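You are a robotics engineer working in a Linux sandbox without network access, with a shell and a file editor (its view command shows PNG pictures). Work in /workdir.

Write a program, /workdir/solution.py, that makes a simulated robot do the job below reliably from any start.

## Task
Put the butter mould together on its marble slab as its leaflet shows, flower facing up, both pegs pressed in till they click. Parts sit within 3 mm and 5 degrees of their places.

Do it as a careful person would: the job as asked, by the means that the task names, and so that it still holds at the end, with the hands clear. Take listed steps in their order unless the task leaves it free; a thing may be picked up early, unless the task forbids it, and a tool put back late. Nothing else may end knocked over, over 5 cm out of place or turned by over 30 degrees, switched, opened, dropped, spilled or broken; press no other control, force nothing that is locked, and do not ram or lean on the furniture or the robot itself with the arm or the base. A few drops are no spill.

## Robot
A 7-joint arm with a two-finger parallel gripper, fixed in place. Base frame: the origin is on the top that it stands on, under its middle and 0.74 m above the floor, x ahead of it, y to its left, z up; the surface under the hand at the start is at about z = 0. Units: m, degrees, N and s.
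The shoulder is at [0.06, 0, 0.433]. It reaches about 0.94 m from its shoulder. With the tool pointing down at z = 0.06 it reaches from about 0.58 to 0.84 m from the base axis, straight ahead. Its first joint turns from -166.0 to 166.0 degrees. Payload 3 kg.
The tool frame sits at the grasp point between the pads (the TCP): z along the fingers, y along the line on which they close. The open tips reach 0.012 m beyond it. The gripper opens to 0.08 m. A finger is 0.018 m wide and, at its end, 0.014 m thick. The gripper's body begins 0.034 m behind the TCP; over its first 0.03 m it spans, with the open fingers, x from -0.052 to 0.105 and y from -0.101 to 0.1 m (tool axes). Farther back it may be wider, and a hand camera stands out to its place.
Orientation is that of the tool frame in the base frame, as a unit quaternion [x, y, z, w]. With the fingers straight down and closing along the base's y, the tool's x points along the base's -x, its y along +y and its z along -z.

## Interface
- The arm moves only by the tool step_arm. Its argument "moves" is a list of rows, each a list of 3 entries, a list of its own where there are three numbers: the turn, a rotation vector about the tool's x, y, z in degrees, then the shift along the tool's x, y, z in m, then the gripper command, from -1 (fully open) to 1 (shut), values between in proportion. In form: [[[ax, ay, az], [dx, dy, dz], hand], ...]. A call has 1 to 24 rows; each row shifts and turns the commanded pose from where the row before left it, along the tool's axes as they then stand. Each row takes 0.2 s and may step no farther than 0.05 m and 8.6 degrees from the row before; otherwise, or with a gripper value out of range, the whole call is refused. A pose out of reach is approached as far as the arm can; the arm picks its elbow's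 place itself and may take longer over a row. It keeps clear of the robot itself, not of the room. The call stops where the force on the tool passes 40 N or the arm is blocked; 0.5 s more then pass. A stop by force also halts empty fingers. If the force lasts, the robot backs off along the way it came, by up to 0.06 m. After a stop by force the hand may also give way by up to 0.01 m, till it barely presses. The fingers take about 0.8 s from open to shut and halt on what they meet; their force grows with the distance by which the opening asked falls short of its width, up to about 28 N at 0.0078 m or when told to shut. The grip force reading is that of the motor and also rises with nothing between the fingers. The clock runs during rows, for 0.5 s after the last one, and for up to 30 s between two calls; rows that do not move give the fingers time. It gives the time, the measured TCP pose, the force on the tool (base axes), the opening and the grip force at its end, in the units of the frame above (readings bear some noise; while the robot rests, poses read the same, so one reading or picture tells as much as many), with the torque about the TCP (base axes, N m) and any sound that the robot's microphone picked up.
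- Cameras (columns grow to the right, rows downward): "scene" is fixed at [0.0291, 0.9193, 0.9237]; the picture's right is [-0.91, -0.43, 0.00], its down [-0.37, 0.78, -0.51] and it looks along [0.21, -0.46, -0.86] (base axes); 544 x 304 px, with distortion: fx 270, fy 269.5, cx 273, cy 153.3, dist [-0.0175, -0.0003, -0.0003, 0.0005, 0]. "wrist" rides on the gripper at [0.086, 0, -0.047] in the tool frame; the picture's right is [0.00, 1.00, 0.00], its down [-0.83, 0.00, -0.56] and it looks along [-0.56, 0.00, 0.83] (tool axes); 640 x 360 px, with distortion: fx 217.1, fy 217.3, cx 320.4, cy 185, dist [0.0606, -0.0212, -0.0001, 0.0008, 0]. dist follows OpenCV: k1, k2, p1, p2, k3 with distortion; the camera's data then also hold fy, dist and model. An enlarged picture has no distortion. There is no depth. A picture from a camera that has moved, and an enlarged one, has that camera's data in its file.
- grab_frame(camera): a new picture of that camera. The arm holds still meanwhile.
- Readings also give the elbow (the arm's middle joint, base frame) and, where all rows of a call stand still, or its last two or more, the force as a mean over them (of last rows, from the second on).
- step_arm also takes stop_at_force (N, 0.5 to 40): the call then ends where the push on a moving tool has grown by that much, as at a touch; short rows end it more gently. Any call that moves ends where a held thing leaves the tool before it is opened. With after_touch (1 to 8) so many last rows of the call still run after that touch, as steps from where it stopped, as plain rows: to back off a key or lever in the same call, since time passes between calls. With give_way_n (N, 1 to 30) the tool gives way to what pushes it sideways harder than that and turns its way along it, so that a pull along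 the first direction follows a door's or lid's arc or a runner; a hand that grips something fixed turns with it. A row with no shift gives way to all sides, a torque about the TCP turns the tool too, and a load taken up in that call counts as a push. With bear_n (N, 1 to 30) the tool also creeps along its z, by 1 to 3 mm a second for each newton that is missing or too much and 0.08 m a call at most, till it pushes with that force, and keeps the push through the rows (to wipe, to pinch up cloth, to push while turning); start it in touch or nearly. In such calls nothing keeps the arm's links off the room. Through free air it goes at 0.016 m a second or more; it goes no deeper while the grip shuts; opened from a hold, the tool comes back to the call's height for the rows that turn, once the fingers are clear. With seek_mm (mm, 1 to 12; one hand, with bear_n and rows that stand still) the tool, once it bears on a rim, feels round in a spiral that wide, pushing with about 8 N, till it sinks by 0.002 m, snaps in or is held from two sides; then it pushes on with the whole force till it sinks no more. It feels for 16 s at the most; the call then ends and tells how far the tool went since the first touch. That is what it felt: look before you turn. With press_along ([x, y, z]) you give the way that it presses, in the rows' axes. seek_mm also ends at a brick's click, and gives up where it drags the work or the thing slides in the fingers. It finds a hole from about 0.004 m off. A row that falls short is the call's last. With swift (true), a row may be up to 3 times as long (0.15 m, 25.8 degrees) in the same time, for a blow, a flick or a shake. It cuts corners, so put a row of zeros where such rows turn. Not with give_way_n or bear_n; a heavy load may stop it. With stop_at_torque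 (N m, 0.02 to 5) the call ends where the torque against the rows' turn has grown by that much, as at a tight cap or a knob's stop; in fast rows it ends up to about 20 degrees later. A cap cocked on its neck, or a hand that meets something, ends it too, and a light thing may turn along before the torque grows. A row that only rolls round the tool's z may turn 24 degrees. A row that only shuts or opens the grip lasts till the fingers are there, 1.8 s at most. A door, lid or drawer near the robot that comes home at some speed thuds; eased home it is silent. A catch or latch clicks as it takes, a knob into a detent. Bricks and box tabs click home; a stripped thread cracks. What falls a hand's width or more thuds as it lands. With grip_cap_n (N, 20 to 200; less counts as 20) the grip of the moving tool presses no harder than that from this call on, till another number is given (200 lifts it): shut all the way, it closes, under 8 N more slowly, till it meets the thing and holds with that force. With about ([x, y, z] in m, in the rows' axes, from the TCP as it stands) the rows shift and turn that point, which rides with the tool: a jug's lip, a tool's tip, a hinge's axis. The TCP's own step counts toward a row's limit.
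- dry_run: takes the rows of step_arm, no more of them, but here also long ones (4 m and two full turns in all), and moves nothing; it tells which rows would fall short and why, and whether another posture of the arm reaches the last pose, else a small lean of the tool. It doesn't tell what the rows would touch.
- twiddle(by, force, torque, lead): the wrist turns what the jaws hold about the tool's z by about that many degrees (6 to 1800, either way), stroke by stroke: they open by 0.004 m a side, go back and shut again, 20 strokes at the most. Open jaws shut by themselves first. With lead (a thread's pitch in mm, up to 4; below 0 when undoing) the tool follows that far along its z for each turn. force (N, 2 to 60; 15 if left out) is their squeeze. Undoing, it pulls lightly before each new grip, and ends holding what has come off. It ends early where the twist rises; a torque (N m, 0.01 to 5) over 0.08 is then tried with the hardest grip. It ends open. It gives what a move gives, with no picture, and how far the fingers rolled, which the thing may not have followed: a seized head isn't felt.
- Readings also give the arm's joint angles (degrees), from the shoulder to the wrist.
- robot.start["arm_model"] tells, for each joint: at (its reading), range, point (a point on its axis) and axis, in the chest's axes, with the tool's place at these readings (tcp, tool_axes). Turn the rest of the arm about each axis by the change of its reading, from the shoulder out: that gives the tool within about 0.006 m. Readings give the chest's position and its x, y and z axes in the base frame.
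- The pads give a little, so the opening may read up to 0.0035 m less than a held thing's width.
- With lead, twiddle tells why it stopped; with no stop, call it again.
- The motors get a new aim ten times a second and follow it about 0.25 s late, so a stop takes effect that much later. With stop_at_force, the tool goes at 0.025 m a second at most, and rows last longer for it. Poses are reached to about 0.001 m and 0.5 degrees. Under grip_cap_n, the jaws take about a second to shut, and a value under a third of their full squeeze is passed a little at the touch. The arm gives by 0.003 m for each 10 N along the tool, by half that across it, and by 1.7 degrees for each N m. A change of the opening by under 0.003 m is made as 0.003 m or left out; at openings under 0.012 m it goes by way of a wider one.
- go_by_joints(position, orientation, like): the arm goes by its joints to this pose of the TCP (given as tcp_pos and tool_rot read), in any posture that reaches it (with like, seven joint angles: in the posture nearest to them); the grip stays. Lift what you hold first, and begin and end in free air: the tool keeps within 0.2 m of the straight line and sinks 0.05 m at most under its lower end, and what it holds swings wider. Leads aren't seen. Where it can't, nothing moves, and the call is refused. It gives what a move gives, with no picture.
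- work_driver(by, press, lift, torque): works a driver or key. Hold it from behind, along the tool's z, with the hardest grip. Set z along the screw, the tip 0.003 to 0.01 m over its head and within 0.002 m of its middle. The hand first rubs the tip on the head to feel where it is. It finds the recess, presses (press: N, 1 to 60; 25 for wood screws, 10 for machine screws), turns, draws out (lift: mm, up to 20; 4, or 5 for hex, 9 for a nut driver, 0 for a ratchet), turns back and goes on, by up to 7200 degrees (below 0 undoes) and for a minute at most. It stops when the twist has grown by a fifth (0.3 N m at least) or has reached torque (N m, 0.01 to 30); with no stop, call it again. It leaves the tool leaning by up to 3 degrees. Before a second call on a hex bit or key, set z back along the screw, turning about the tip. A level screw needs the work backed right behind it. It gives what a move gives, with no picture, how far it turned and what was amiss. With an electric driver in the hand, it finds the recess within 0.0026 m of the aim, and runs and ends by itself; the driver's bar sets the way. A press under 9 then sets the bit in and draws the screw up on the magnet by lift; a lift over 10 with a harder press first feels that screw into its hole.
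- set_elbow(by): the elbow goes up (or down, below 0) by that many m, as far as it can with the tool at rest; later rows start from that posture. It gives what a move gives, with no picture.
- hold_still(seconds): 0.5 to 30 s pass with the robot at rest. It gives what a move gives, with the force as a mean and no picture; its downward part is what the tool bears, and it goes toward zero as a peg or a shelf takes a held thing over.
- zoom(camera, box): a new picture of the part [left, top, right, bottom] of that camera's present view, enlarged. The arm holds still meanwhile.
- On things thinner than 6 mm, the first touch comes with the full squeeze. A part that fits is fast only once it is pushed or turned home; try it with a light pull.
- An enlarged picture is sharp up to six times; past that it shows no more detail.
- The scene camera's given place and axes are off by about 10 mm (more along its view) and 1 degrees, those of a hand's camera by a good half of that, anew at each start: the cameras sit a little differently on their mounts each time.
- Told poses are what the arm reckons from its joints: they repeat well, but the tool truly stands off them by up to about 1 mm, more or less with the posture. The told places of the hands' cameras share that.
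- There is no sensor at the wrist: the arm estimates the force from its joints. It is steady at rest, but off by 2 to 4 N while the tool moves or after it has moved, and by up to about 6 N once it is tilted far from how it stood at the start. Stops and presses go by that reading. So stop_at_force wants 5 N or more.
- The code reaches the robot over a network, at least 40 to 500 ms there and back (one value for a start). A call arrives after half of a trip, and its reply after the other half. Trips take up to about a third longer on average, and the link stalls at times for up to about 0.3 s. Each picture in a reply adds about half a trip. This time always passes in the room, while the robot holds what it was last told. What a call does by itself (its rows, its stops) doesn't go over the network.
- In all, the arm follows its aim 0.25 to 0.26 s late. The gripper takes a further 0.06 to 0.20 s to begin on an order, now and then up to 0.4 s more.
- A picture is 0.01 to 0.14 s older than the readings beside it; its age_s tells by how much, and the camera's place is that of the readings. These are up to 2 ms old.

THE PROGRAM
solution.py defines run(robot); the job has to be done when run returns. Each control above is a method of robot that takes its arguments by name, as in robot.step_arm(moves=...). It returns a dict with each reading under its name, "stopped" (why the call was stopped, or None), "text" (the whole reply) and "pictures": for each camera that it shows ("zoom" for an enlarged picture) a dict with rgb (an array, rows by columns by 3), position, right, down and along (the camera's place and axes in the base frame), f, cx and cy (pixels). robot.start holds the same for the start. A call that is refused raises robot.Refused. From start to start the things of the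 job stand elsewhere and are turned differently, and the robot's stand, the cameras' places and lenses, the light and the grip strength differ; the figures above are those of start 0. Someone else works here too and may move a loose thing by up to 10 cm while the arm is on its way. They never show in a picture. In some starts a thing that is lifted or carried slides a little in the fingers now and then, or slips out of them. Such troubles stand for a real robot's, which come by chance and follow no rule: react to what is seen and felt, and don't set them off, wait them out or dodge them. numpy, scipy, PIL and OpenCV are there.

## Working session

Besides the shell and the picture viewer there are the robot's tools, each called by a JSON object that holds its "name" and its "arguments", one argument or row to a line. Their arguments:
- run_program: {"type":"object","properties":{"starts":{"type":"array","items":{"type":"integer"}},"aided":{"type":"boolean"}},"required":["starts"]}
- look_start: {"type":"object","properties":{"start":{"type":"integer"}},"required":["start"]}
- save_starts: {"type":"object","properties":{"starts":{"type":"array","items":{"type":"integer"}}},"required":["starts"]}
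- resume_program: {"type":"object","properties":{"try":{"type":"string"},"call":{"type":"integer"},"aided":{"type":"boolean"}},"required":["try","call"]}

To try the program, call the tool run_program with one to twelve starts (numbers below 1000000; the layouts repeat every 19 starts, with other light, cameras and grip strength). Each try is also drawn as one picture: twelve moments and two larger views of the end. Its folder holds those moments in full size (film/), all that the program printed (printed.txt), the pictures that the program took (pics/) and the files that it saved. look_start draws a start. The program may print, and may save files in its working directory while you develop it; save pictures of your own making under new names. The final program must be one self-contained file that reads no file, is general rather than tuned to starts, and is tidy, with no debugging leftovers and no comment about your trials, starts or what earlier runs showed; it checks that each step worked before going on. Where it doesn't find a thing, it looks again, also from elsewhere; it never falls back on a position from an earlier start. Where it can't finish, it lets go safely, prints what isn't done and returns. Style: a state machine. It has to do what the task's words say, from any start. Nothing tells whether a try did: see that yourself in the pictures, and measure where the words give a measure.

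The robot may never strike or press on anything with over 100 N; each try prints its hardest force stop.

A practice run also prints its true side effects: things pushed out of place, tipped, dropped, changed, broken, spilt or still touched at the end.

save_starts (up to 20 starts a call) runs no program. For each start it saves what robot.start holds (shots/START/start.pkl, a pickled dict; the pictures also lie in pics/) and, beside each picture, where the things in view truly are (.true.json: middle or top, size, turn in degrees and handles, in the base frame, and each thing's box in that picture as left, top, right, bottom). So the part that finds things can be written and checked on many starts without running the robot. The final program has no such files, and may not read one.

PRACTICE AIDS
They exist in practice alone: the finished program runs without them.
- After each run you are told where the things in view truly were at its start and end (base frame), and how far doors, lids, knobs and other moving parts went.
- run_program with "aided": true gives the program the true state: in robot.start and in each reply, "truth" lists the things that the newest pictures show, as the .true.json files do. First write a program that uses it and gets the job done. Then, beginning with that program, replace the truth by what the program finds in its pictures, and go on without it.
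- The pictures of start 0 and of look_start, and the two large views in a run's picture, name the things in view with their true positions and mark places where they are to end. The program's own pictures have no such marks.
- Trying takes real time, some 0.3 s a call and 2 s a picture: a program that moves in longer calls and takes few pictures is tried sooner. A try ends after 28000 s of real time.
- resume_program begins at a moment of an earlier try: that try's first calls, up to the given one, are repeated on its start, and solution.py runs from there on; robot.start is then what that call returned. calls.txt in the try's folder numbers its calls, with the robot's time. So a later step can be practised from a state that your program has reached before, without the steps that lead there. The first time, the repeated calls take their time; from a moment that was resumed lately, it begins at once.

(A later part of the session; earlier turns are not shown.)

{"name": "run_program", "arguments": {
  "starts": [76,77,78,79,80,81,83,85,86,89,91],
  "aided": true
}}

```text
start 76: the program ran to its end; ended at 752 s after 362 calls; force stops 0; side effects: none; picture: runs/034_start76/film.png
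truly, at the start (base frame, m): grooved marble slab middle [0.262, 0.477, 0.012], turned -96.0 degrees; long mould board middle [0.296, 0.751, 0.047], turned -97.0 degrees; short mould board middle [0.243, 0.813, 0.043], turned -97.0 degrees; walnut yoke middle [0.28, 0.18, 0.022], turned -90.0 degrees; long mould board middle [0.356, 0.744, 0.047], turned 83.0 degrees; short mould board middle [0.23, 0.704, 0.043], turned -97.0 degrees; walnut yoke middle [0.304, 0.099, 0.018], turned -160.0 degrees; carved flower print middle [0.26, 0.277, 0.015], turned -90.0 degrees; butter plunger middle [0.355, 0.277, 0.054], turned -90.0 degrees; boxwood peg middle [0.37, 0.18, 0.06], turned 180.0 degrees; boxwood peg middle [0.37, 0.13, 0.06], turned 180.0 degrees; mould parts board middle [0.31, 0.225, 0.017], turned -90.0 degrees; teal swim shorts middle [0.545, 0.029, 0.031], its own corners (two of the hem, then the upper outer ends) [[0.502, 0.061, 0.001], [0.532, -0.051, 0.001], [0.578, -0.013, 0.004], [0.599, 0.022, 0.001]], the middle of its top edge [0.655, 0.006, 0.02], 24% lying open; butter mould leaflet middle [0.542, 0.503, 0.133], turned -93.0 degrees
truly, at the end (base frame, m): grooved marble slab middle [0.262, 0.477, 0.012], turned -96.0 degrees; long mould board middle [0.228, 0.481, 0.055], turned -96.0 degrees; short mould board middle [0.257, 0.418, 0.059], turned -6.0 degrees; walnut yoke middle [0.271, 0.559, 0.086], turned -96.0 degrees; long mould board middle [0.296, 0.474, 0.055], turned 84.0 degrees; short mould board middle [0.268, 0.537, 0.059], turned 174.0 degrees; walnut yoke middle [0.254, 0.396, 0.086], turned -96.0 degrees; butter plunger middle [0.262, 0.477, 0.08], turned -96.0 degrees; boxwood peg middle [0.271, 0.559, 0.069], turned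 -152.0 degrees; boxwood peg middle [0.254, 0.396, 0.069], turned 172.0 degrees; butter mould leaflet middle [0.542, 0.503, 0.133], turned -93.0 degrees; mould parts board middle [0.31, 0.225, 0.017], turned -90.0 degrees; mould board rack middle [0.296, 0.751, 0.009], turned -97.0 degrees
FORCED DROP flower print 219.8 275.9 82.5 yaw 98.5 tilt 10.1
bring: forced
FORCED DROP yoke 269.2 158.7 79.2 yaw -3.1 tilt 4.8
bring: forced
calls 362 sim 751.8 real 2721 cpu 250 MB 281 setbacks 2

start 77: the program ran to its end; ended at 1036 s after 489 calls; force stops 0; side effects: none; picture: runs/034_start77/film.png
truly, at the start (base frame, m): grooved marble slab middle [0.253, 0.133, 0.012], turned -87.0 degrees; long mould board middle [0.242, 0.397, 0.047], turned -92.0 degrees; short mould board middle [0.184, 0.453, 0.043], turned -92.0 degrees; walnut yoke middle [0.219, -0.163, 0.022], turned -90.0 degrees; long mould board middle [0.302, 0.395, 0.047], turned 88.0 degrees; short mould board middle [0.181, 0.343, 0.043], turned -92.0 degrees; walnut yoke middle [0.219, -0.213, 0.022], turned -90.0 degrees; carved flower print middle [0.199, -0.066, 0.015], turned -90.0 degrees; butter plunger middle [0.294, -0.066, 0.054], turned -90.0 degrees; boxwood peg middle [0.309, -0.163, 0.06], turned -180.0 degrees; boxwood peg middle [0.309, -0.213, 0.06], turned -180.0 degrees; mould board rack middle [0.242, 0.397, 0.009], turned -92.0 degrees; butter mould leaflet middle [0.486, 0.121, 0.133], turned -89.0 degrees; yellow t-shirt middle [0.498, 0.589, 0.032], its own corners (two of the hem, then the upper outer ends) [[0.419, 0.585, 0.001], [0.491, 0.593, 0.001], [0.547, 0.491, 0.001], [0.443, 0.666, 0.001]], the middle of its top edge [0.582, 0.567, 0.005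], 20% lying open
truly, at the end (base frame, m): grooved marble slab middle [0.253, 0.133, 0.012], turned -87.0 degrees; long mould board middle [0.219, 0.131, 0.055], turned -86.0 degrees; short mould board middle [0.249, 0.193, 0.059], turned -177.0 degrees; walnut yoke middle [0.258, 0.051, 0.086], turned 93.0 degrees; long mould board middle [0.287, 0.135, 0.055], turned 94.0 degrees; short mould board middle [0.257, 0.073, 0.059], turned -177.0 degrees; walnut yoke middle [0.248, 0.215, 0.086], turned -87.0 degrees; butter plunger middle [0.252, 0.133, 0.08], turned 94.0 degrees; boxwood peg middle [0.258, 0.051, 0.069], turned -160.0 degrees; boxwood peg middle [0.248, 0.215, 0.069], turned -83.0 degrees; butter mould leaflet middle [0.486, 0.121, 0.133], turned -89.0 degrees; mould board rack middle [0.241, 0.396, 0.009], turned -92.0 degrees; mould parts board middle [0.249, -0.118, 0.017], turned -90.0 degrees
bring: the part slipped out of the fingers
FORCED DROP short board 147.2 361.4 95.2 yaw 87.5 tilt 3.5
bring: forced
FORCED DROP peg 311.9 -196.9 81.0 yaw 1.9 tilt 1.8
bring: forced
calls 489 sim 1035.8 real 3877 cpu 543 MB 293 setbacks 9

start 78: the program ran to its end; ended at 955 s after 347 calls; force stops 0; side effects: none; picture: runs/034_start78/film.png
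truly, at the start (base frame, m): grooved marble slab middle [0.31, 0.48, 0.012], turned -90.0 degrees; long mould board middle [0.297, 0.753, 0.047], turned -95.0 degrees; short mould board middle [0.242, 0.813, 0.043], turned -95.0 degrees; walnut yoke middle [0.27, 0.18, 0.022], turned -88.0 degrees; long mould board middle [0.357, 0.748, 0.047], turned 85.0 degrees; short mould board middle [0.232, 0.703, 0.043], turned -95.0 degrees; walnut yoke middle [0.271, 0.13, 0.022], turned -88.0 degrees; carved flower print middle [0.247, 0.277, 0.015], turned -88.0 degrees; butter plunger middle [0.342, 0.28, 0.054], turned -88.0 degrees; boxwood peg middle [0.36, 0.183, 0.06], turned -178.0 degrees; boxwood peg middle [0.361, 0.133, 0.06], turned -178.0 degrees; teal swim shorts middle [0.545, 0.029, 0.031], its own corners (two of the hem, then the upper outer ends) [[0.502, 0.061, 0.001], [0.532, -0.051, 0.001], [0.578, -0.013, 0.004], [0.599, 0.022, 0.001]], the middle of its top edge [0.655, 0.006, 0.02], 24% lying open; butter mould leaflet middle [0.536, 0.474, 0.133], turned -91.0 degrees; mould parts board middle [0.298, 0.226, 0.017], turned -88.0 degrees
truly, at the end (base frame, m): grooved marble slab middle [0.31, 0.48, 0.012], turned -90.0 degrees; long mould board middle [0.276, 0.48, 0.055], turned -90.0 degrees; short mould board middle [0.31, 0.54, 0.059], turned 180.0 degrees; walnut yoke middle [0.27, 0.18, 0.022], turned -88.0 degrees; long mould board middle [0.344, 0.48, 0.055], turned 90.0 degrees; short mould board middle [0.195, 0.543, 0.032], turned -3.0 degrees; walnut yoke middle [0.271, 0.13, 0.022], turned -88.0 degrees; carved flower print middle [0.31, 0.48, 0.027], turned -90.0 degrees; butter plunger middle [0.342, 0.28, 0.054], turned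 -88.0 degrees; boxwood peg middle [0.36, 0.183, 0.06], turned -178.0 degrees; mould parts board middle [0.298, 0.226, 0.017], turned -88.0 degrees; butter mould leaflet middle [0.536, 0.474, 0.133], turned -91.0 degrees; mould board rack middle [0.297, 0.753, 0.009], turned -95.0 degrees
bring: the part slipped out of the fingers
bring: the part slipped out of the fingers
FORCED DROP short board 205.2 635.4 67.3 yaw 83.4 tilt 3.3
bring: forced
approach: the short board is not where it was
grip: the fingers did not close squarely on the short board
approach: the short board is not where it was
grip: the fingers did not close squarely on the short board
grip: the fingers did not close squarely on the short board
grip: the fingers did not close squarely on the short board
grip: the fingers did not close squarely on the short board
grip: the fingers did not close squarely on the short board
approach: the short board is not where it was
make_room: there is no way to take the short board
make_room: there is no way to take the short board
make_room: there is no way to take the short board
make_room: there is no way to take the short board
not done: a short board is not in its place
not done: a yoke is not in its place
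not done: a yoke is not in its place
not done: a peg is not in its place
not done: a peg is not in its place
not done: a plunger is not in its place
calls 347 sim 954.4 real 3135 cpu 405 MB 276 setbacks 32

start 79: the program ran to its end; ended at 655 s after 348 calls; force stops 0; side effects: none; picture: runs/034_start79/film.png
truly, at the start (base frame, m): grooved marble slab middle [0.325, -0.078, 0.012], turned -128.0 degrees; long mould board middle [0.54, 0.101, 0.047], turned -134.0 degrees; short mould board middle [0.536, 0.183, 0.043], turned -134.0 degrees; walnut yoke middle [0.113, -0.283, 0.022], turned -135.0 degrees; long mould board middle [0.583, 0.059, 0.047], turned 46.0 degrees; short mould board middle [0.459, 0.104, 0.043], turned -134.0 degrees; walnut yoke middle [0.078, -0.318, 0.022], turned -135.0 degrees; carved flower print middle [0.168, -0.2, 0.015], turned -135.0 degrees; butter plunger middle [0.235, -0.267, 0.054], turned -135.0 degrees; boxwood peg middle [0.177, -0.346, 0.06], turned 135.0 degrees; boxwood peg middle [0.141, -0.382, 0.06], turned 135.0 degrees; butter mould leaflet middle [0.49, -0.269, 0.133], turned -138.0 degrees; mould board rack middle [0.54, 0.101, 0.009], turned -134.0 degrees; mould parts board middle [0.166, -0.272, 0.017], turned -135.0 degrees
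truly, at the end (base frame, m): grooved marble slab middle [0.326, -0.078, 0.012], turned -128.0 degrees; long mould board middle [0.299, -0.057, 0.055], turned -128.0 degrees; short mould board middle [0.363, -0.031, 0.059], turned 142.0 degrees; walnut yoke middle [0.376, -0.014, 0.086], turned -128.0 degrees; long mould board middle [0.352, -0.099, 0.055], turned 52.0 degrees; short mould board middle [0.288, -0.125, 0.059], turned 142.0 degrees; walnut yoke middle [0.275, -0.143, 0.086], turned -128.0 degrees; butter plunger middle [0.326, -0.078, 0.08], turned -128.0 degrees; boxwood peg middle [0.376, -0.014, 0.069], turned 127.0 degrees; boxwood peg middle [0.275, -0.143, 0.069], turned -173.0 degrees; butter mould leaflet middle [0.49, -0.269, 0.133], turned -138.0 degrees; mould board rack middle [0.54, 0.102, 0.009], turned -134.0 degrees; mould parts board middle [0.166, -0.272, 0.017], turned -135.0 degrees
FORCED DROP yoke 63.7 -312.4 66.1 yaw 139.6 tilt 4.6
bring: forced
FORCED DROP plunger 248.3 -295.8 82.0 yaw 41.5 tilt 2.2
bring: forced
calls 348 sim 655.4 real 2532 cpu 209 MB 285 setbacks 2

start 80: the program ran to its end; ended at 647 s after 333 calls; force stops 0; side effects: none; picture: runs/034_start80/film.png
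truly, at the start (base frame, m): grooved marble slab middle [0.365, -0.059, 0.012], turned 146.0 degrees; long mould board middle [0.527, 0.088, 0.047], turned -135.0 degrees; short mould board middle [0.523, 0.17, 0.043], turned -135.0 degrees; walnut yoke middle [0.113, -0.272, 0.022], turned -132.0 degrees; long mould board middle [0.569, 0.046, 0.047], turned 45.0 degrees; short mould board middle [0.445, 0.092, 0.043], turned -135.0 degrees; walnut yoke middle [0.08, -0.309, 0.022], turned -132.0 degrees; carved flower print middle [0.163, -0.187, 0.015], turned -132.0 degrees; butter plunger middle [0.234, -0.25, 0.054], turned -132.0 degrees; boxwood peg middle [0.18, -0.332, 0.06], turned 138.0 degrees; boxwood peg middle [0.147, -0.37, 0.06], turned 138.0 degrees; mould board rack middle [0.527, 0.088, 0.009], turned -135.0 degrees; yellow t-shirt middle [0.84, 0.064, 0.032], its own corners (two of the hem, then the upper outer ends) [[0.78, 0.117, 0.001], [0.837, 0.072, 0.001], [0.805, -0.04, 0.001], [0.855, 0.158, 0.001]], the middle of its top edge [0.883, -0.011, 0.005], 20% lying open
truly, at the end (base frame, m): grooved marble slab middle [0.365, -0.059, 0.012], turned 146.0 degrees; long mould board middle [0.385, -0.031, 0.055], turned 146.0 degrees; short mould board middle [0.415, -0.093, 0.059], turned -125.0 degrees; walnut yoke middle [0.297, -0.013, 0.086], turned 146.0 degrees; long mould board middle [0.346, -0.087, 0.055], turned -34.0 degrees; short mould board middle [0.316, -0.025, 0.059], turned -124.0 degrees; walnut yoke middle [0.433, -0.106, 0.086], turned 146.0 degrees; carved flower print middle [0.365, -0.06, 0.027], turned -34.0 degrees; butter plunger middle [0.366, -0.059, 0.08], turned -34.0 degrees; boxwood peg middle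 [0.297, -0.013, 0.069], turned -170.0 degrees; boxwood peg middle [0.433, -0.106, 0.069], turned 134.0 degrees; butter mould leaflet middle [0.542, -0.225, 0.133], turned -136.0 degrees; mould board rack middle [0.527, 0.088, 0.009], turned -135.0 degrees; mould parts board middle [0.166, -0.258, 0.017], turned -132.0 degrees
FORCED DROP yoke 75.2 -312.4 48.3 yaw 134.9 tilt 8.9
bring: forced
FORCED DROP peg 146.5 -369.0 50.2 yaw 1.3 tilt 0.3
bring: forced
calls 333 sim 646.2 real 2499 cpu 219 MB 283 setbacks 2

start 81: the program ran to its end; ended at 641 s after 201 calls; force stops 0; side effects: none; picture: runs/034_start81/film.png
truly, at the start (base frame, m): grooved marble slab middle [0.292, 0.175, 0.012], turned -87.0 degrees; long mould board middle [0.298, 0.442, 0.047], turned -90.0 degrees; short mould board middle [0.238, 0.497, 0.043], turned -90.0 degrees; walnut yoke middle [0.28, -0.12, 0.022], turned -90.0 degrees; long mould board middle [0.358, 0.442, 0.047], turned 90.0 degrees; short mould board middle [0.238, 0.387, 0.043], turned -90.0 degrees; walnut yoke middle [0.28, -0.17, 0.022], turned -90.0 degrees; carved flower print middle [0.26, -0.023, 0.015], turned -90.0 degrees; butter plunger middle [0.355, -0.023, 0.054], turned -90.0 degrees; boxwood peg middle [0.37, -0.12, 0.06], turned 180.0 degrees; boxwood peg middle [0.37, -0.17, 0.06], turned 180.0 degrees; butter mould leaflet middle [0.544, 0.162, 0.133], turned -91.0 degrees; teal swim shorts middle [0.545, -0.271, 0.031], its own corners (two of the hem, then the upper outer ends) [[0.502, -0.239, 0.001], [0.531, -0.351, 0.001], [0.578, -0.313, 0.004], [0.599, -0.278, 0.001]], the middle of its top edge [0.655, -0.294, 0.02], 24% lying open; mould parts board middle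 [0.31, -0.075, 0.017], turned -90.0 degrees
truly, at the end (base frame, m): grooved marble slab middle [0.292, 0.175, 0.012], turned -87.0 degrees; long mould board middle [0.257, 0.174, 0.055], turned -87.0 degrees; short mould board middle [0.238, 0.497, 0.043], turned -90.0 degrees; walnut yoke middle [0.28, -0.12, 0.022], turned -90.0 degrees; long mould board middle [0.381, 0.449, 0.02], turned 90.0 degrees; short mould board middle [0.237, 0.387, 0.043], turned -90.0 degrees; walnut yoke middle [0.28, -0.17, 0.022], turned -90.0 degrees; carved flower print middle [0.292, 0.175, 0.027], turned -87.0 degrees; butter plunger middle [0.041, 0.471, 0.046], turned 47.0 degrees; boxwood peg middle [0.37, -0.12, 0.06], turned 180.0 degrees; boxwood peg middle [0.37, -0.17, 0.06], turned 180.0 degrees; butter mould leaflet middle [0.544, 0.162, 0.133], turned -91.0 degrees; mould board rack middle [0.297, 0.442, 0.009], turned -90.0 degrees; yellow t-shirt middle [0.548, 0.639, 0.032], its own corners (two of the hem, then the upper outer ends) [[0.469, 0.634, 0.001], [0.541, 0.643, 0.001], [0.598, 0.541, 0.001], [0.494, 0.716, 0.001]], the middle of its top edge [0.632, 0.617, 0.005], 20% lying open
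grip: the fingers did not close squarely on the flower print
FORCED DROP long board 337.0 447.8 47.8 yaw -89.5 tilt 4.5
bring: forced
make_room: there is no way to take the long board
make_room: there is no way to take the long board
make_room: there is no way to take the long board
make_room: there is no way to take the long board
make_room: there is no way to take the long board
not done: a long board is not in its place
not done: a short board is not in its place
not done: a short board is not in its place
not done: a yoke is not in its place
not done: a yoke is not in its place
not done: a peg is not in its place
not done: a peg is not in its place
not done: a plunger is not in its place
calls 201 sim 639.2 real 2573 cpu 426 MB 285 setbacks 32

start 83: the program ran to its end; ended at 1125 s after 438 calls; force stops 0; side effects: none; picture: runs/034_start83/film.png
truly, at the start (base frame, m): grooved marble slab middle [0.329, 0.185, 0.012], turned 90.0 degrees; long mould board middle [0.3, 0.461, 0.047], turned -93.0 degrees; short mould board middle [0.243, 0.519, 0.043], turned -93.0 degrees; walnut yoke middle [0.28, -0.12, 0.022], turned -90.0 degrees; long mould board middle [0.36, 0.458, 0.047], turned 87.0 degrees; short mould board middle [0.237, 0.409, 0.043], turned -93.0 degrees; walnut yoke middle [0.28, -0.17, 0.022], turned -90.0 degrees; carved flower print middle [0.26, -0.023, 0.015], turned -90.0 degrees; butter plunger middle [0.399, -0.033, 0.054], turned 92.0 degrees; boxwood peg middle [0.37, -0.12, 0.06], turned 180.0 degrees; boxwood peg middle [0.37, -0.17, 0.06], turned 180.0 degrees; butter mould leaflet middle [0.54, 0.18, 0.133], turned -90.0 degrees; mould board rack middle [0.3, 0.461, 0.009], turned -93.0 degrees
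truly, at the end (base frame, m): grooved marble slab middle [0.329, 0.185, 0.012], turned 90.0 degrees; long mould board middle [0.295, 0.184, 0.055], turned -90.0 degrees; short mould board middle [0.329, 0.244, 0.059], turned -180.0 degrees; walnut yoke middle [0.33, 0.102, 0.086], turned -90.0 degrees; long mould board middle [0.363, 0.184, 0.055], turned 90.0 degrees; short mould board middle [0.329, 0.124, 0.059], turned 0.0 degrees; walnut yoke middle [0.329, 0.267, 0.086], turned -90.0 degrees; carved flower print middle [0.329, 0.184, 0.027], turned -90.0 degrees; butter plunger middle [0.04, 0.47, 0.046], turned 93.0 degrees; boxwood peg middle [0.37, -0.191, 0.012], turned -39.0 degrees; boxwood peg middle [0.329, 0.267, 0.069], turned -159.0 degrees; teal swim shorts middle [0.545, -0.271, 0.031], its own corners (two of the hem, then the upper outer ends) [[0.502, -0.239, 0.001], [0.531, -0.351, 0.001], [0.578, -0.313, 0.004], [0.599, -0.278, 0.001]], the middle of its top edge [0.655, -0.294, 0.02], 24% lying open; mould parts board middle [0.31, -0.075, 0.017], turned -90.0 degrees
FORCED DROP long board 345.2 486.8 59.0 yaw -89.4 tilt 3.2
bring: forced
approach: the long board is not where it was
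approach: the long board is not where it was
inspect: a long board is not in its place
grip: the fingers did not close squarely on the yoke
FORCED DROP peg 349.7 -139.2 48.8 yaw 6.3 tilt 3.5
bring: forced
make_room: there is no way to take the peg
grip: the fingers did not close squarely on the peg
make_room: there is no way to take the peg
make_room: there is no way to take the peg
make_room: there is no way to take the peg
make_room: there is no way to take the peg
not done: a peg is not in its place
not done: a plunger is not in its place
calls 438 sim 1124.5 real 3982 cpu 597 MB 291 setbacks 34

start 85: the program ran to its end; ended at 907 s after 365 calls; force stops 0; side effects: none; picture: runs/034_start85/film.png
truly, at the start (base frame, m): grooved marble slab middle [0.303, -0.123, 0.012], turned 38.0 degrees; long mould board middle [0.495, 0.082, 0.047], turned -130.0 degrees; short mould board middle [0.485, 0.162, 0.043], turned -130.0 degrees; walnut yoke middle [0.078, -0.318, 0.022], turned -135.0 degrees; long mould board middle [0.541, 0.043, 0.047], turned 50.0 degrees; short mould board middle [0.414, 0.078, 0.043], turned -130.0 degrees; walnut yoke middle [0.042, -0.354, 0.022], turned -135.0 degrees; carved flower print middle [0.132, -0.235, 0.015], turned -135.0 degrees; butter plunger middle [0.232, -0.322, 0.054], turned 45.0 degrees; boxwood peg middle [0.141, -0.382, 0.06], turned 135.0 degrees; boxwood peg middle [0.106, -0.417, 0.06], turned 135.0 degrees; butter mould leaflet middle [0.474, -0.29, 0.133], turned -135.0 degrees; mould board rack middle [0.495, 0.082, 0.009], turned -130.0 degrees
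truly, at the end (base frame, m): grooved marble slab middle [0.303, -0.123, 0.012], turned 38.0 degrees; long mould board middle [0.282, -0.096, 0.055], turned -142.0 degrees; short mould board middle [0.255, -0.16, 0.059], turned -53.0 degrees; walnut yoke middle [0.238, -0.173, 0.086], turned -143.0 degrees; long mould board middle [0.323, -0.15, 0.055], turned 38.0 degrees; short mould board middle [0.35, -0.086, 0.059], turned 128.0 degrees; walnut yoke middle [0.368, -0.073, 0.086], turned -142.0 degrees; butter plunger middle [0.303, -0.123, 0.08], turned 38.0 degrees; boxwood peg middle [0.238, -0.173, 0.069], turned 85.0 degrees; boxwood peg middle [0.368, -0.073, 0.069], turned 143.0 degrees; butter mould leaflet middle [0.474, -0.29, 0.133], turned -135.0 degrees; mould board rack middle [0.496, 0.081, 0.009], turned -130.0 degrees; mould parts board middle [0.131, -0.308, 0.017], turned -135.0 degrees
FORCED DROP flower print 130.4 -235.0 54.5 yaw 44.9 tilt 0.1
bring: forced
FORCED DROP long board 559.0 -7.9 75.1 yaw -130.0 tilt 3.7
bring: forced
approach: the long board is not where it was
bring: the part slipped out of the fingers
calls 365 sim 906.9 real 3272 cpu 276 MB 288 setbacks 4

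start 86: the program ran to its end; ended at 460 s after 152 calls; force stops 0; side effects: none; picture: runs/034_start86/film.png
truly, at the start (base frame, m): grooved marble slab middle [0.365, -0.05, 0.012], turned -138.0 degrees; long mould board middle [0.558, 0.15, 0.047], turned -138.0 degrees; short mould board middle [0.559, 0.231, 0.043], turned -138.0 degrees; walnut yoke middle [0.148, -0.247, 0.022], turned -135.0 degrees; long mould board middle [0.598, 0.105, 0.047], turned 42.0 degrees; short mould board middle [0.477, 0.158, 0.043], turned -138.0 degrees; walnut yoke middle [0.113, -0.283, 0.022], turned -135.0 degrees; carved flower print middle [0.203, -0.165, 0.015], turned -135.0 degrees; butter plunger middle [0.27, -0.232, 0.054], turned -135.0 degrees; boxwood peg middle [0.212, -0.311, 0.06], turned 135.0 degrees; boxwood peg middle [0.177, -0.346, 0.06], turned 135.0 degrees; butter mould leaflet middle [0.548, -0.214, 0.133], turned -135.0 degrees; mould parts board middle [0.202, -0.237, 0.017], turned -135.0 degrees
truly, at the end (base frame, m): grooved marble slab middle [0.365, -0.05, 0.012], turned -138.0 degrees; long mould board middle [0.547, 0.067, 0.024], turned -137.0 degrees; short mould board middle [0.557, 0.233, 0.043], turned -138.0 degrees; walnut yoke middle [0.148, -0.247, 0.022], turned -135.0 degrees; long mould board middle [0.388, -0.075, 0.055], turned 42.0 degrees; short mould board middle [0.476, 0.159, 0.043], turned -138.0 degrees; walnut yoke middle [0.113, -0.283, 0.022], turned -135.0 degrees; carved flower print middle [0.365, -0.05, 0.027], turned -138.0 degrees; butter plunger middle [0.27, -0.232, 0.054], turned -135.0 degrees; boxwood peg middle [0.212, -0.311, 0.06], turned 135.0 degrees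; boxwood peg middle [0.177, -0.346, 0.06], turned 135.0 degrees; butter mould leaflet middle [0.548, -0.214, 0.133], turned -135.0 degrees; mould board rack middle [0.557, 0.151, 0.009], turned -138.0 degrees; mould parts board middle [0.202, -0.237, 0.017], turned -135.0 degrees
FORCED DROP long board 519.5 98.5 42.3 yaw 46.6 tilt 0.7
bring: forced
make_room: there is no way to take the long board
make_room: there is no way to take the long board
make_room: there is no way to take the long board
make_room: there is no way to take the long board
make_room: there is no way to take the long board
make_room: there is no way to take the long board
not done: a long board is not in its place
not done: a short board is not in its place
not done: a short board is not in its place
not done: a yoke is not in its place
not done: a yoke is not in its place
not done: a peg is not in its place
not done: a peg is not in its place
not done: a plunger is not in its place
calls 152 sim 459.1 real 2044 cpu 305 MB 285 setbacks 31

start 89: the program ran to its end; ended at 815 s after 324 calls; force stops 0; side effects: none; picture: runs/034_start89/film.png
truly, at the start (base frame, m): grooved marble slab middle [0.314, -0.124, 0.012], turned -137.0 degrees; long mould board middle [0.491, 0.053, 0.047], turned -135.0 degrees; short mould board middle [0.488, 0.134, 0.043], turned -135.0 degrees; walnut yoke middle [0.078, -0.318, 0.022], turned -135.0 degrees; long mould board middle [0.534, 0.011, 0.047], turned 45.0 degrees; short mould board middle [0.41, 0.057, 0.043], turned -135.0 degrees; walnut yoke middle [0.031, -0.381, 0.018], turned -22.0 degrees; carved flower print middle [0.132, -0.235, 0.015], turned -135.0 degrees; butter plunger middle [0.199, -0.303,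 0.054], turned -135.0 degrees; boxwood peg middle [0.141, -0.382, 0.06], turned 135.0 degrees; boxwood peg middle [0.106, -0.417, 0.06], turned 135.0 degrees; mould board rack middle [0.491, 0.053, 0.009], turned -135.0 degrees; butter mould leaflet middle [0.42, -0.34, 0.133], turned -137.0 degrees
truly, at the end (base frame, m): grooved marble slab middle [0.314, -0.124, 0.012], turned -137.0 degrees; long mould board middle [0.575, 0.002, 0.017], turned -134.0 degrees; short mould board middle [0.488, 0.134, 0.043], turned -135.0 degrees; walnut yoke middle [0.078, -0.318, 0.022], turned -135.0 degrees; long mould board middle [0.338, -0.148, 0.055], turned 43.0 degrees; short mould board middle [0.41, 0.057, 0.043], turned -135.0 degrees; walnut yoke middle [0.031, -0.381, 0.018], turned -22.0 degrees; carved flower print middle [0.314, -0.124, 0.027], turned -137.0 degrees; butter plunger middle [0.199, -0.303, 0.054], turned -135.0 degrees; boxwood peg middle [0.141, -0.382, 0.06], turned 135.0 degrees; boxwood peg middle [0.106, -0.417, 0.06], turned 135.0 degrees; mould parts board middle [0.131, -0.308, 0.017], turned -135.0 degrees
search: there is no place to look from
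search: there is no place to look from
FORCED DROP flower print 139.3 -236.7 46.2 yaw 43.8 tilt 5.2
bring: forced
FORCED DROP long board 543.9 34.5 93.6 yaw 42.7 tilt 6.0
bring: forced
search: there is no place to look from
search: there is no place to look from
search: there is no place to look from
search: there is no place to look from
search: there is no place to look from
not done: a long board is not in its place
not done: a short board is not in its place
not done: a short board is not in its place
not done: a yoke is not in its place
not done: a yoke is not in its place
not done: a peg is not in its place
not done: a peg is not in its place
not done: a plunger is not in its place
calls 324 sim 814.3 real 2922 cpu 425 MB 291 setbacks 33

start 91: the program ran to its end; ended at 560 s after 229 calls; force stops 0; side effects: none; picture: runs/034_start91/film.png
truly, at the start (base frame, m): grooved marble slab middle [0.293, -0.131, 0.012], turned 133.0 degrees; long mould board middle [0.502, 0.085, 0.047], turned -145.0 degrees; short mould board middle [0.512, 0.166, 0.043], turned -145.0 degrees; walnut yoke middle [0.078, -0.318, 0.022], turned -135.0 degrees; long mould board middle [0.536, 0.036, 0.047], turned 35.0 degrees; short mould board middle [0.422, 0.103, 0.043], turned -145.0 degrees; walnut yoke middle [0.042, -0.354, 0.022], turned -135.0 degrees; carved flower print middle [0.132, -0.235, 0.015], turned -135.0 degrees; butter plunger middle [0.24, -0.278, 0.054], turned 163.0 degrees; boxwood peg middle [0.141, -0.382, 0.06], turned 135.0 degrees; boxwood peg middle [0.106, -0.417, 0.06], turned 135.0 degrees; mould board rack middle [0.502, 0.085, 0.009], turned -145.0 degrees; yellow t-shirt middle [0.804, 0.029, 0.032],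 its own corners (two of the hem, then the upper outer ends) [[0.745, 0.082, 0.001], [0.802, 0.037, 0.001], [0.77, -0.075, 0.001], [0.82, 0.122, 0.001]], the middle of its top edge [0.848, -0.046, 0.005], 20% lying open; butter mould leaflet middle [0.474, -0.29, 0.133], turned -135.0 degrees
truly, at the end (base frame, m): grooved marble slab middle [0.293, -0.131, 0.012], turned 133.0 degrees; long mould board middle [0.318, -0.108, 0.055], turned 133.0 degrees; short mould board middle [0.333, -0.176, 0.059], turned -137.0 degrees; walnut yoke middle [0.348, -0.191, 0.086], turned -47.0 degrees; long mould board middle [0.268, -0.155, 0.055], turned -47.0 degrees; short mould board middle [0.252, -0.088, 0.059], turned -137.0 degrees; walnut yoke middle [0.017, -0.392, 0.014], turned 38.0 degrees; butter plunger middle [0.24, -0.278, 0.054], turned 163.0 degrees; boxwood peg middle [0.141, -0.382, 0.06], turned 135.0 degrees; boxwood peg middle [0.106, -0.417, 0.06], turned 135.0 degrees; mould parts board middle [0.131, -0.308, 0.017], turned -135.0 degrees; teal swim shorts middle [0.159, -0.612, 0.031], its own corners (two of the hem, then the upper outer ends) [[0.151, -0.559, 0.001], [0.092, -0.659, 0.001], [0.153, -0.665, 0.004], [0.191, -0.655, 0.001]], the middle of its top edge [0.22, -0.706, 0.02], 24% lying open
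FORCED DROP yoke 52.0 -358.6 72.8 yaw 133.8 tilt 3.4
bring: forced
make_room: there is no way to take the yoke
make_room: there is no way to take the yoke
make_room: there is no way to take the yoke
make_room: there is no way to take the yoke
make_room: there is no way to take the yoke
make_room: there is no way to take the yoke
not done: a yoke is not in its place
not done: a peg is not in its place
not done: a peg is not in its place
not done: a plunger is not in its place
calls 229 sim 559.4 real 2135 cpu 255 MB 288 setbacks 31
```

```bash
cd /workdir; ls; cat dev/keep.sh; ls runs | tail -15; wc -l src/*; df -h . | tail -1
```

```text
bak
data
dev
mk.sh
mont.py
pics
runs
shots
show_true.py
solution.py
src
start0
#!/bin/bash
# keep.sh 024 : copy pictures of a batch out of runs/
cd /workdir; mkdir -p data
for d in runs/$1_*; do n=$(basename $d); mkdir -p data/$n; [ -d $d/pics ] && cp $d/pics/*.png data/$n/; done; du -sh data
033_start86
033_start88
033_start89
033_start91
034_start76
034_start77
034_start78
034_start79
034_start80
034_start81
034_start83
034_start85
034_start86
034_start89
034_start91
   253 src/a_base.py
   264 src/b_shapes.py
   114 src/c_arm.py
   315 src/d_vision.py
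   187 src/d_vision_find.py
   110 src/e_route.py
   229 src/f_scene.py
   189 src/g_plan.py
   480 src/h_job.py
  2141 total
/dev/vda        252G  8.6G   73G  11% /
```

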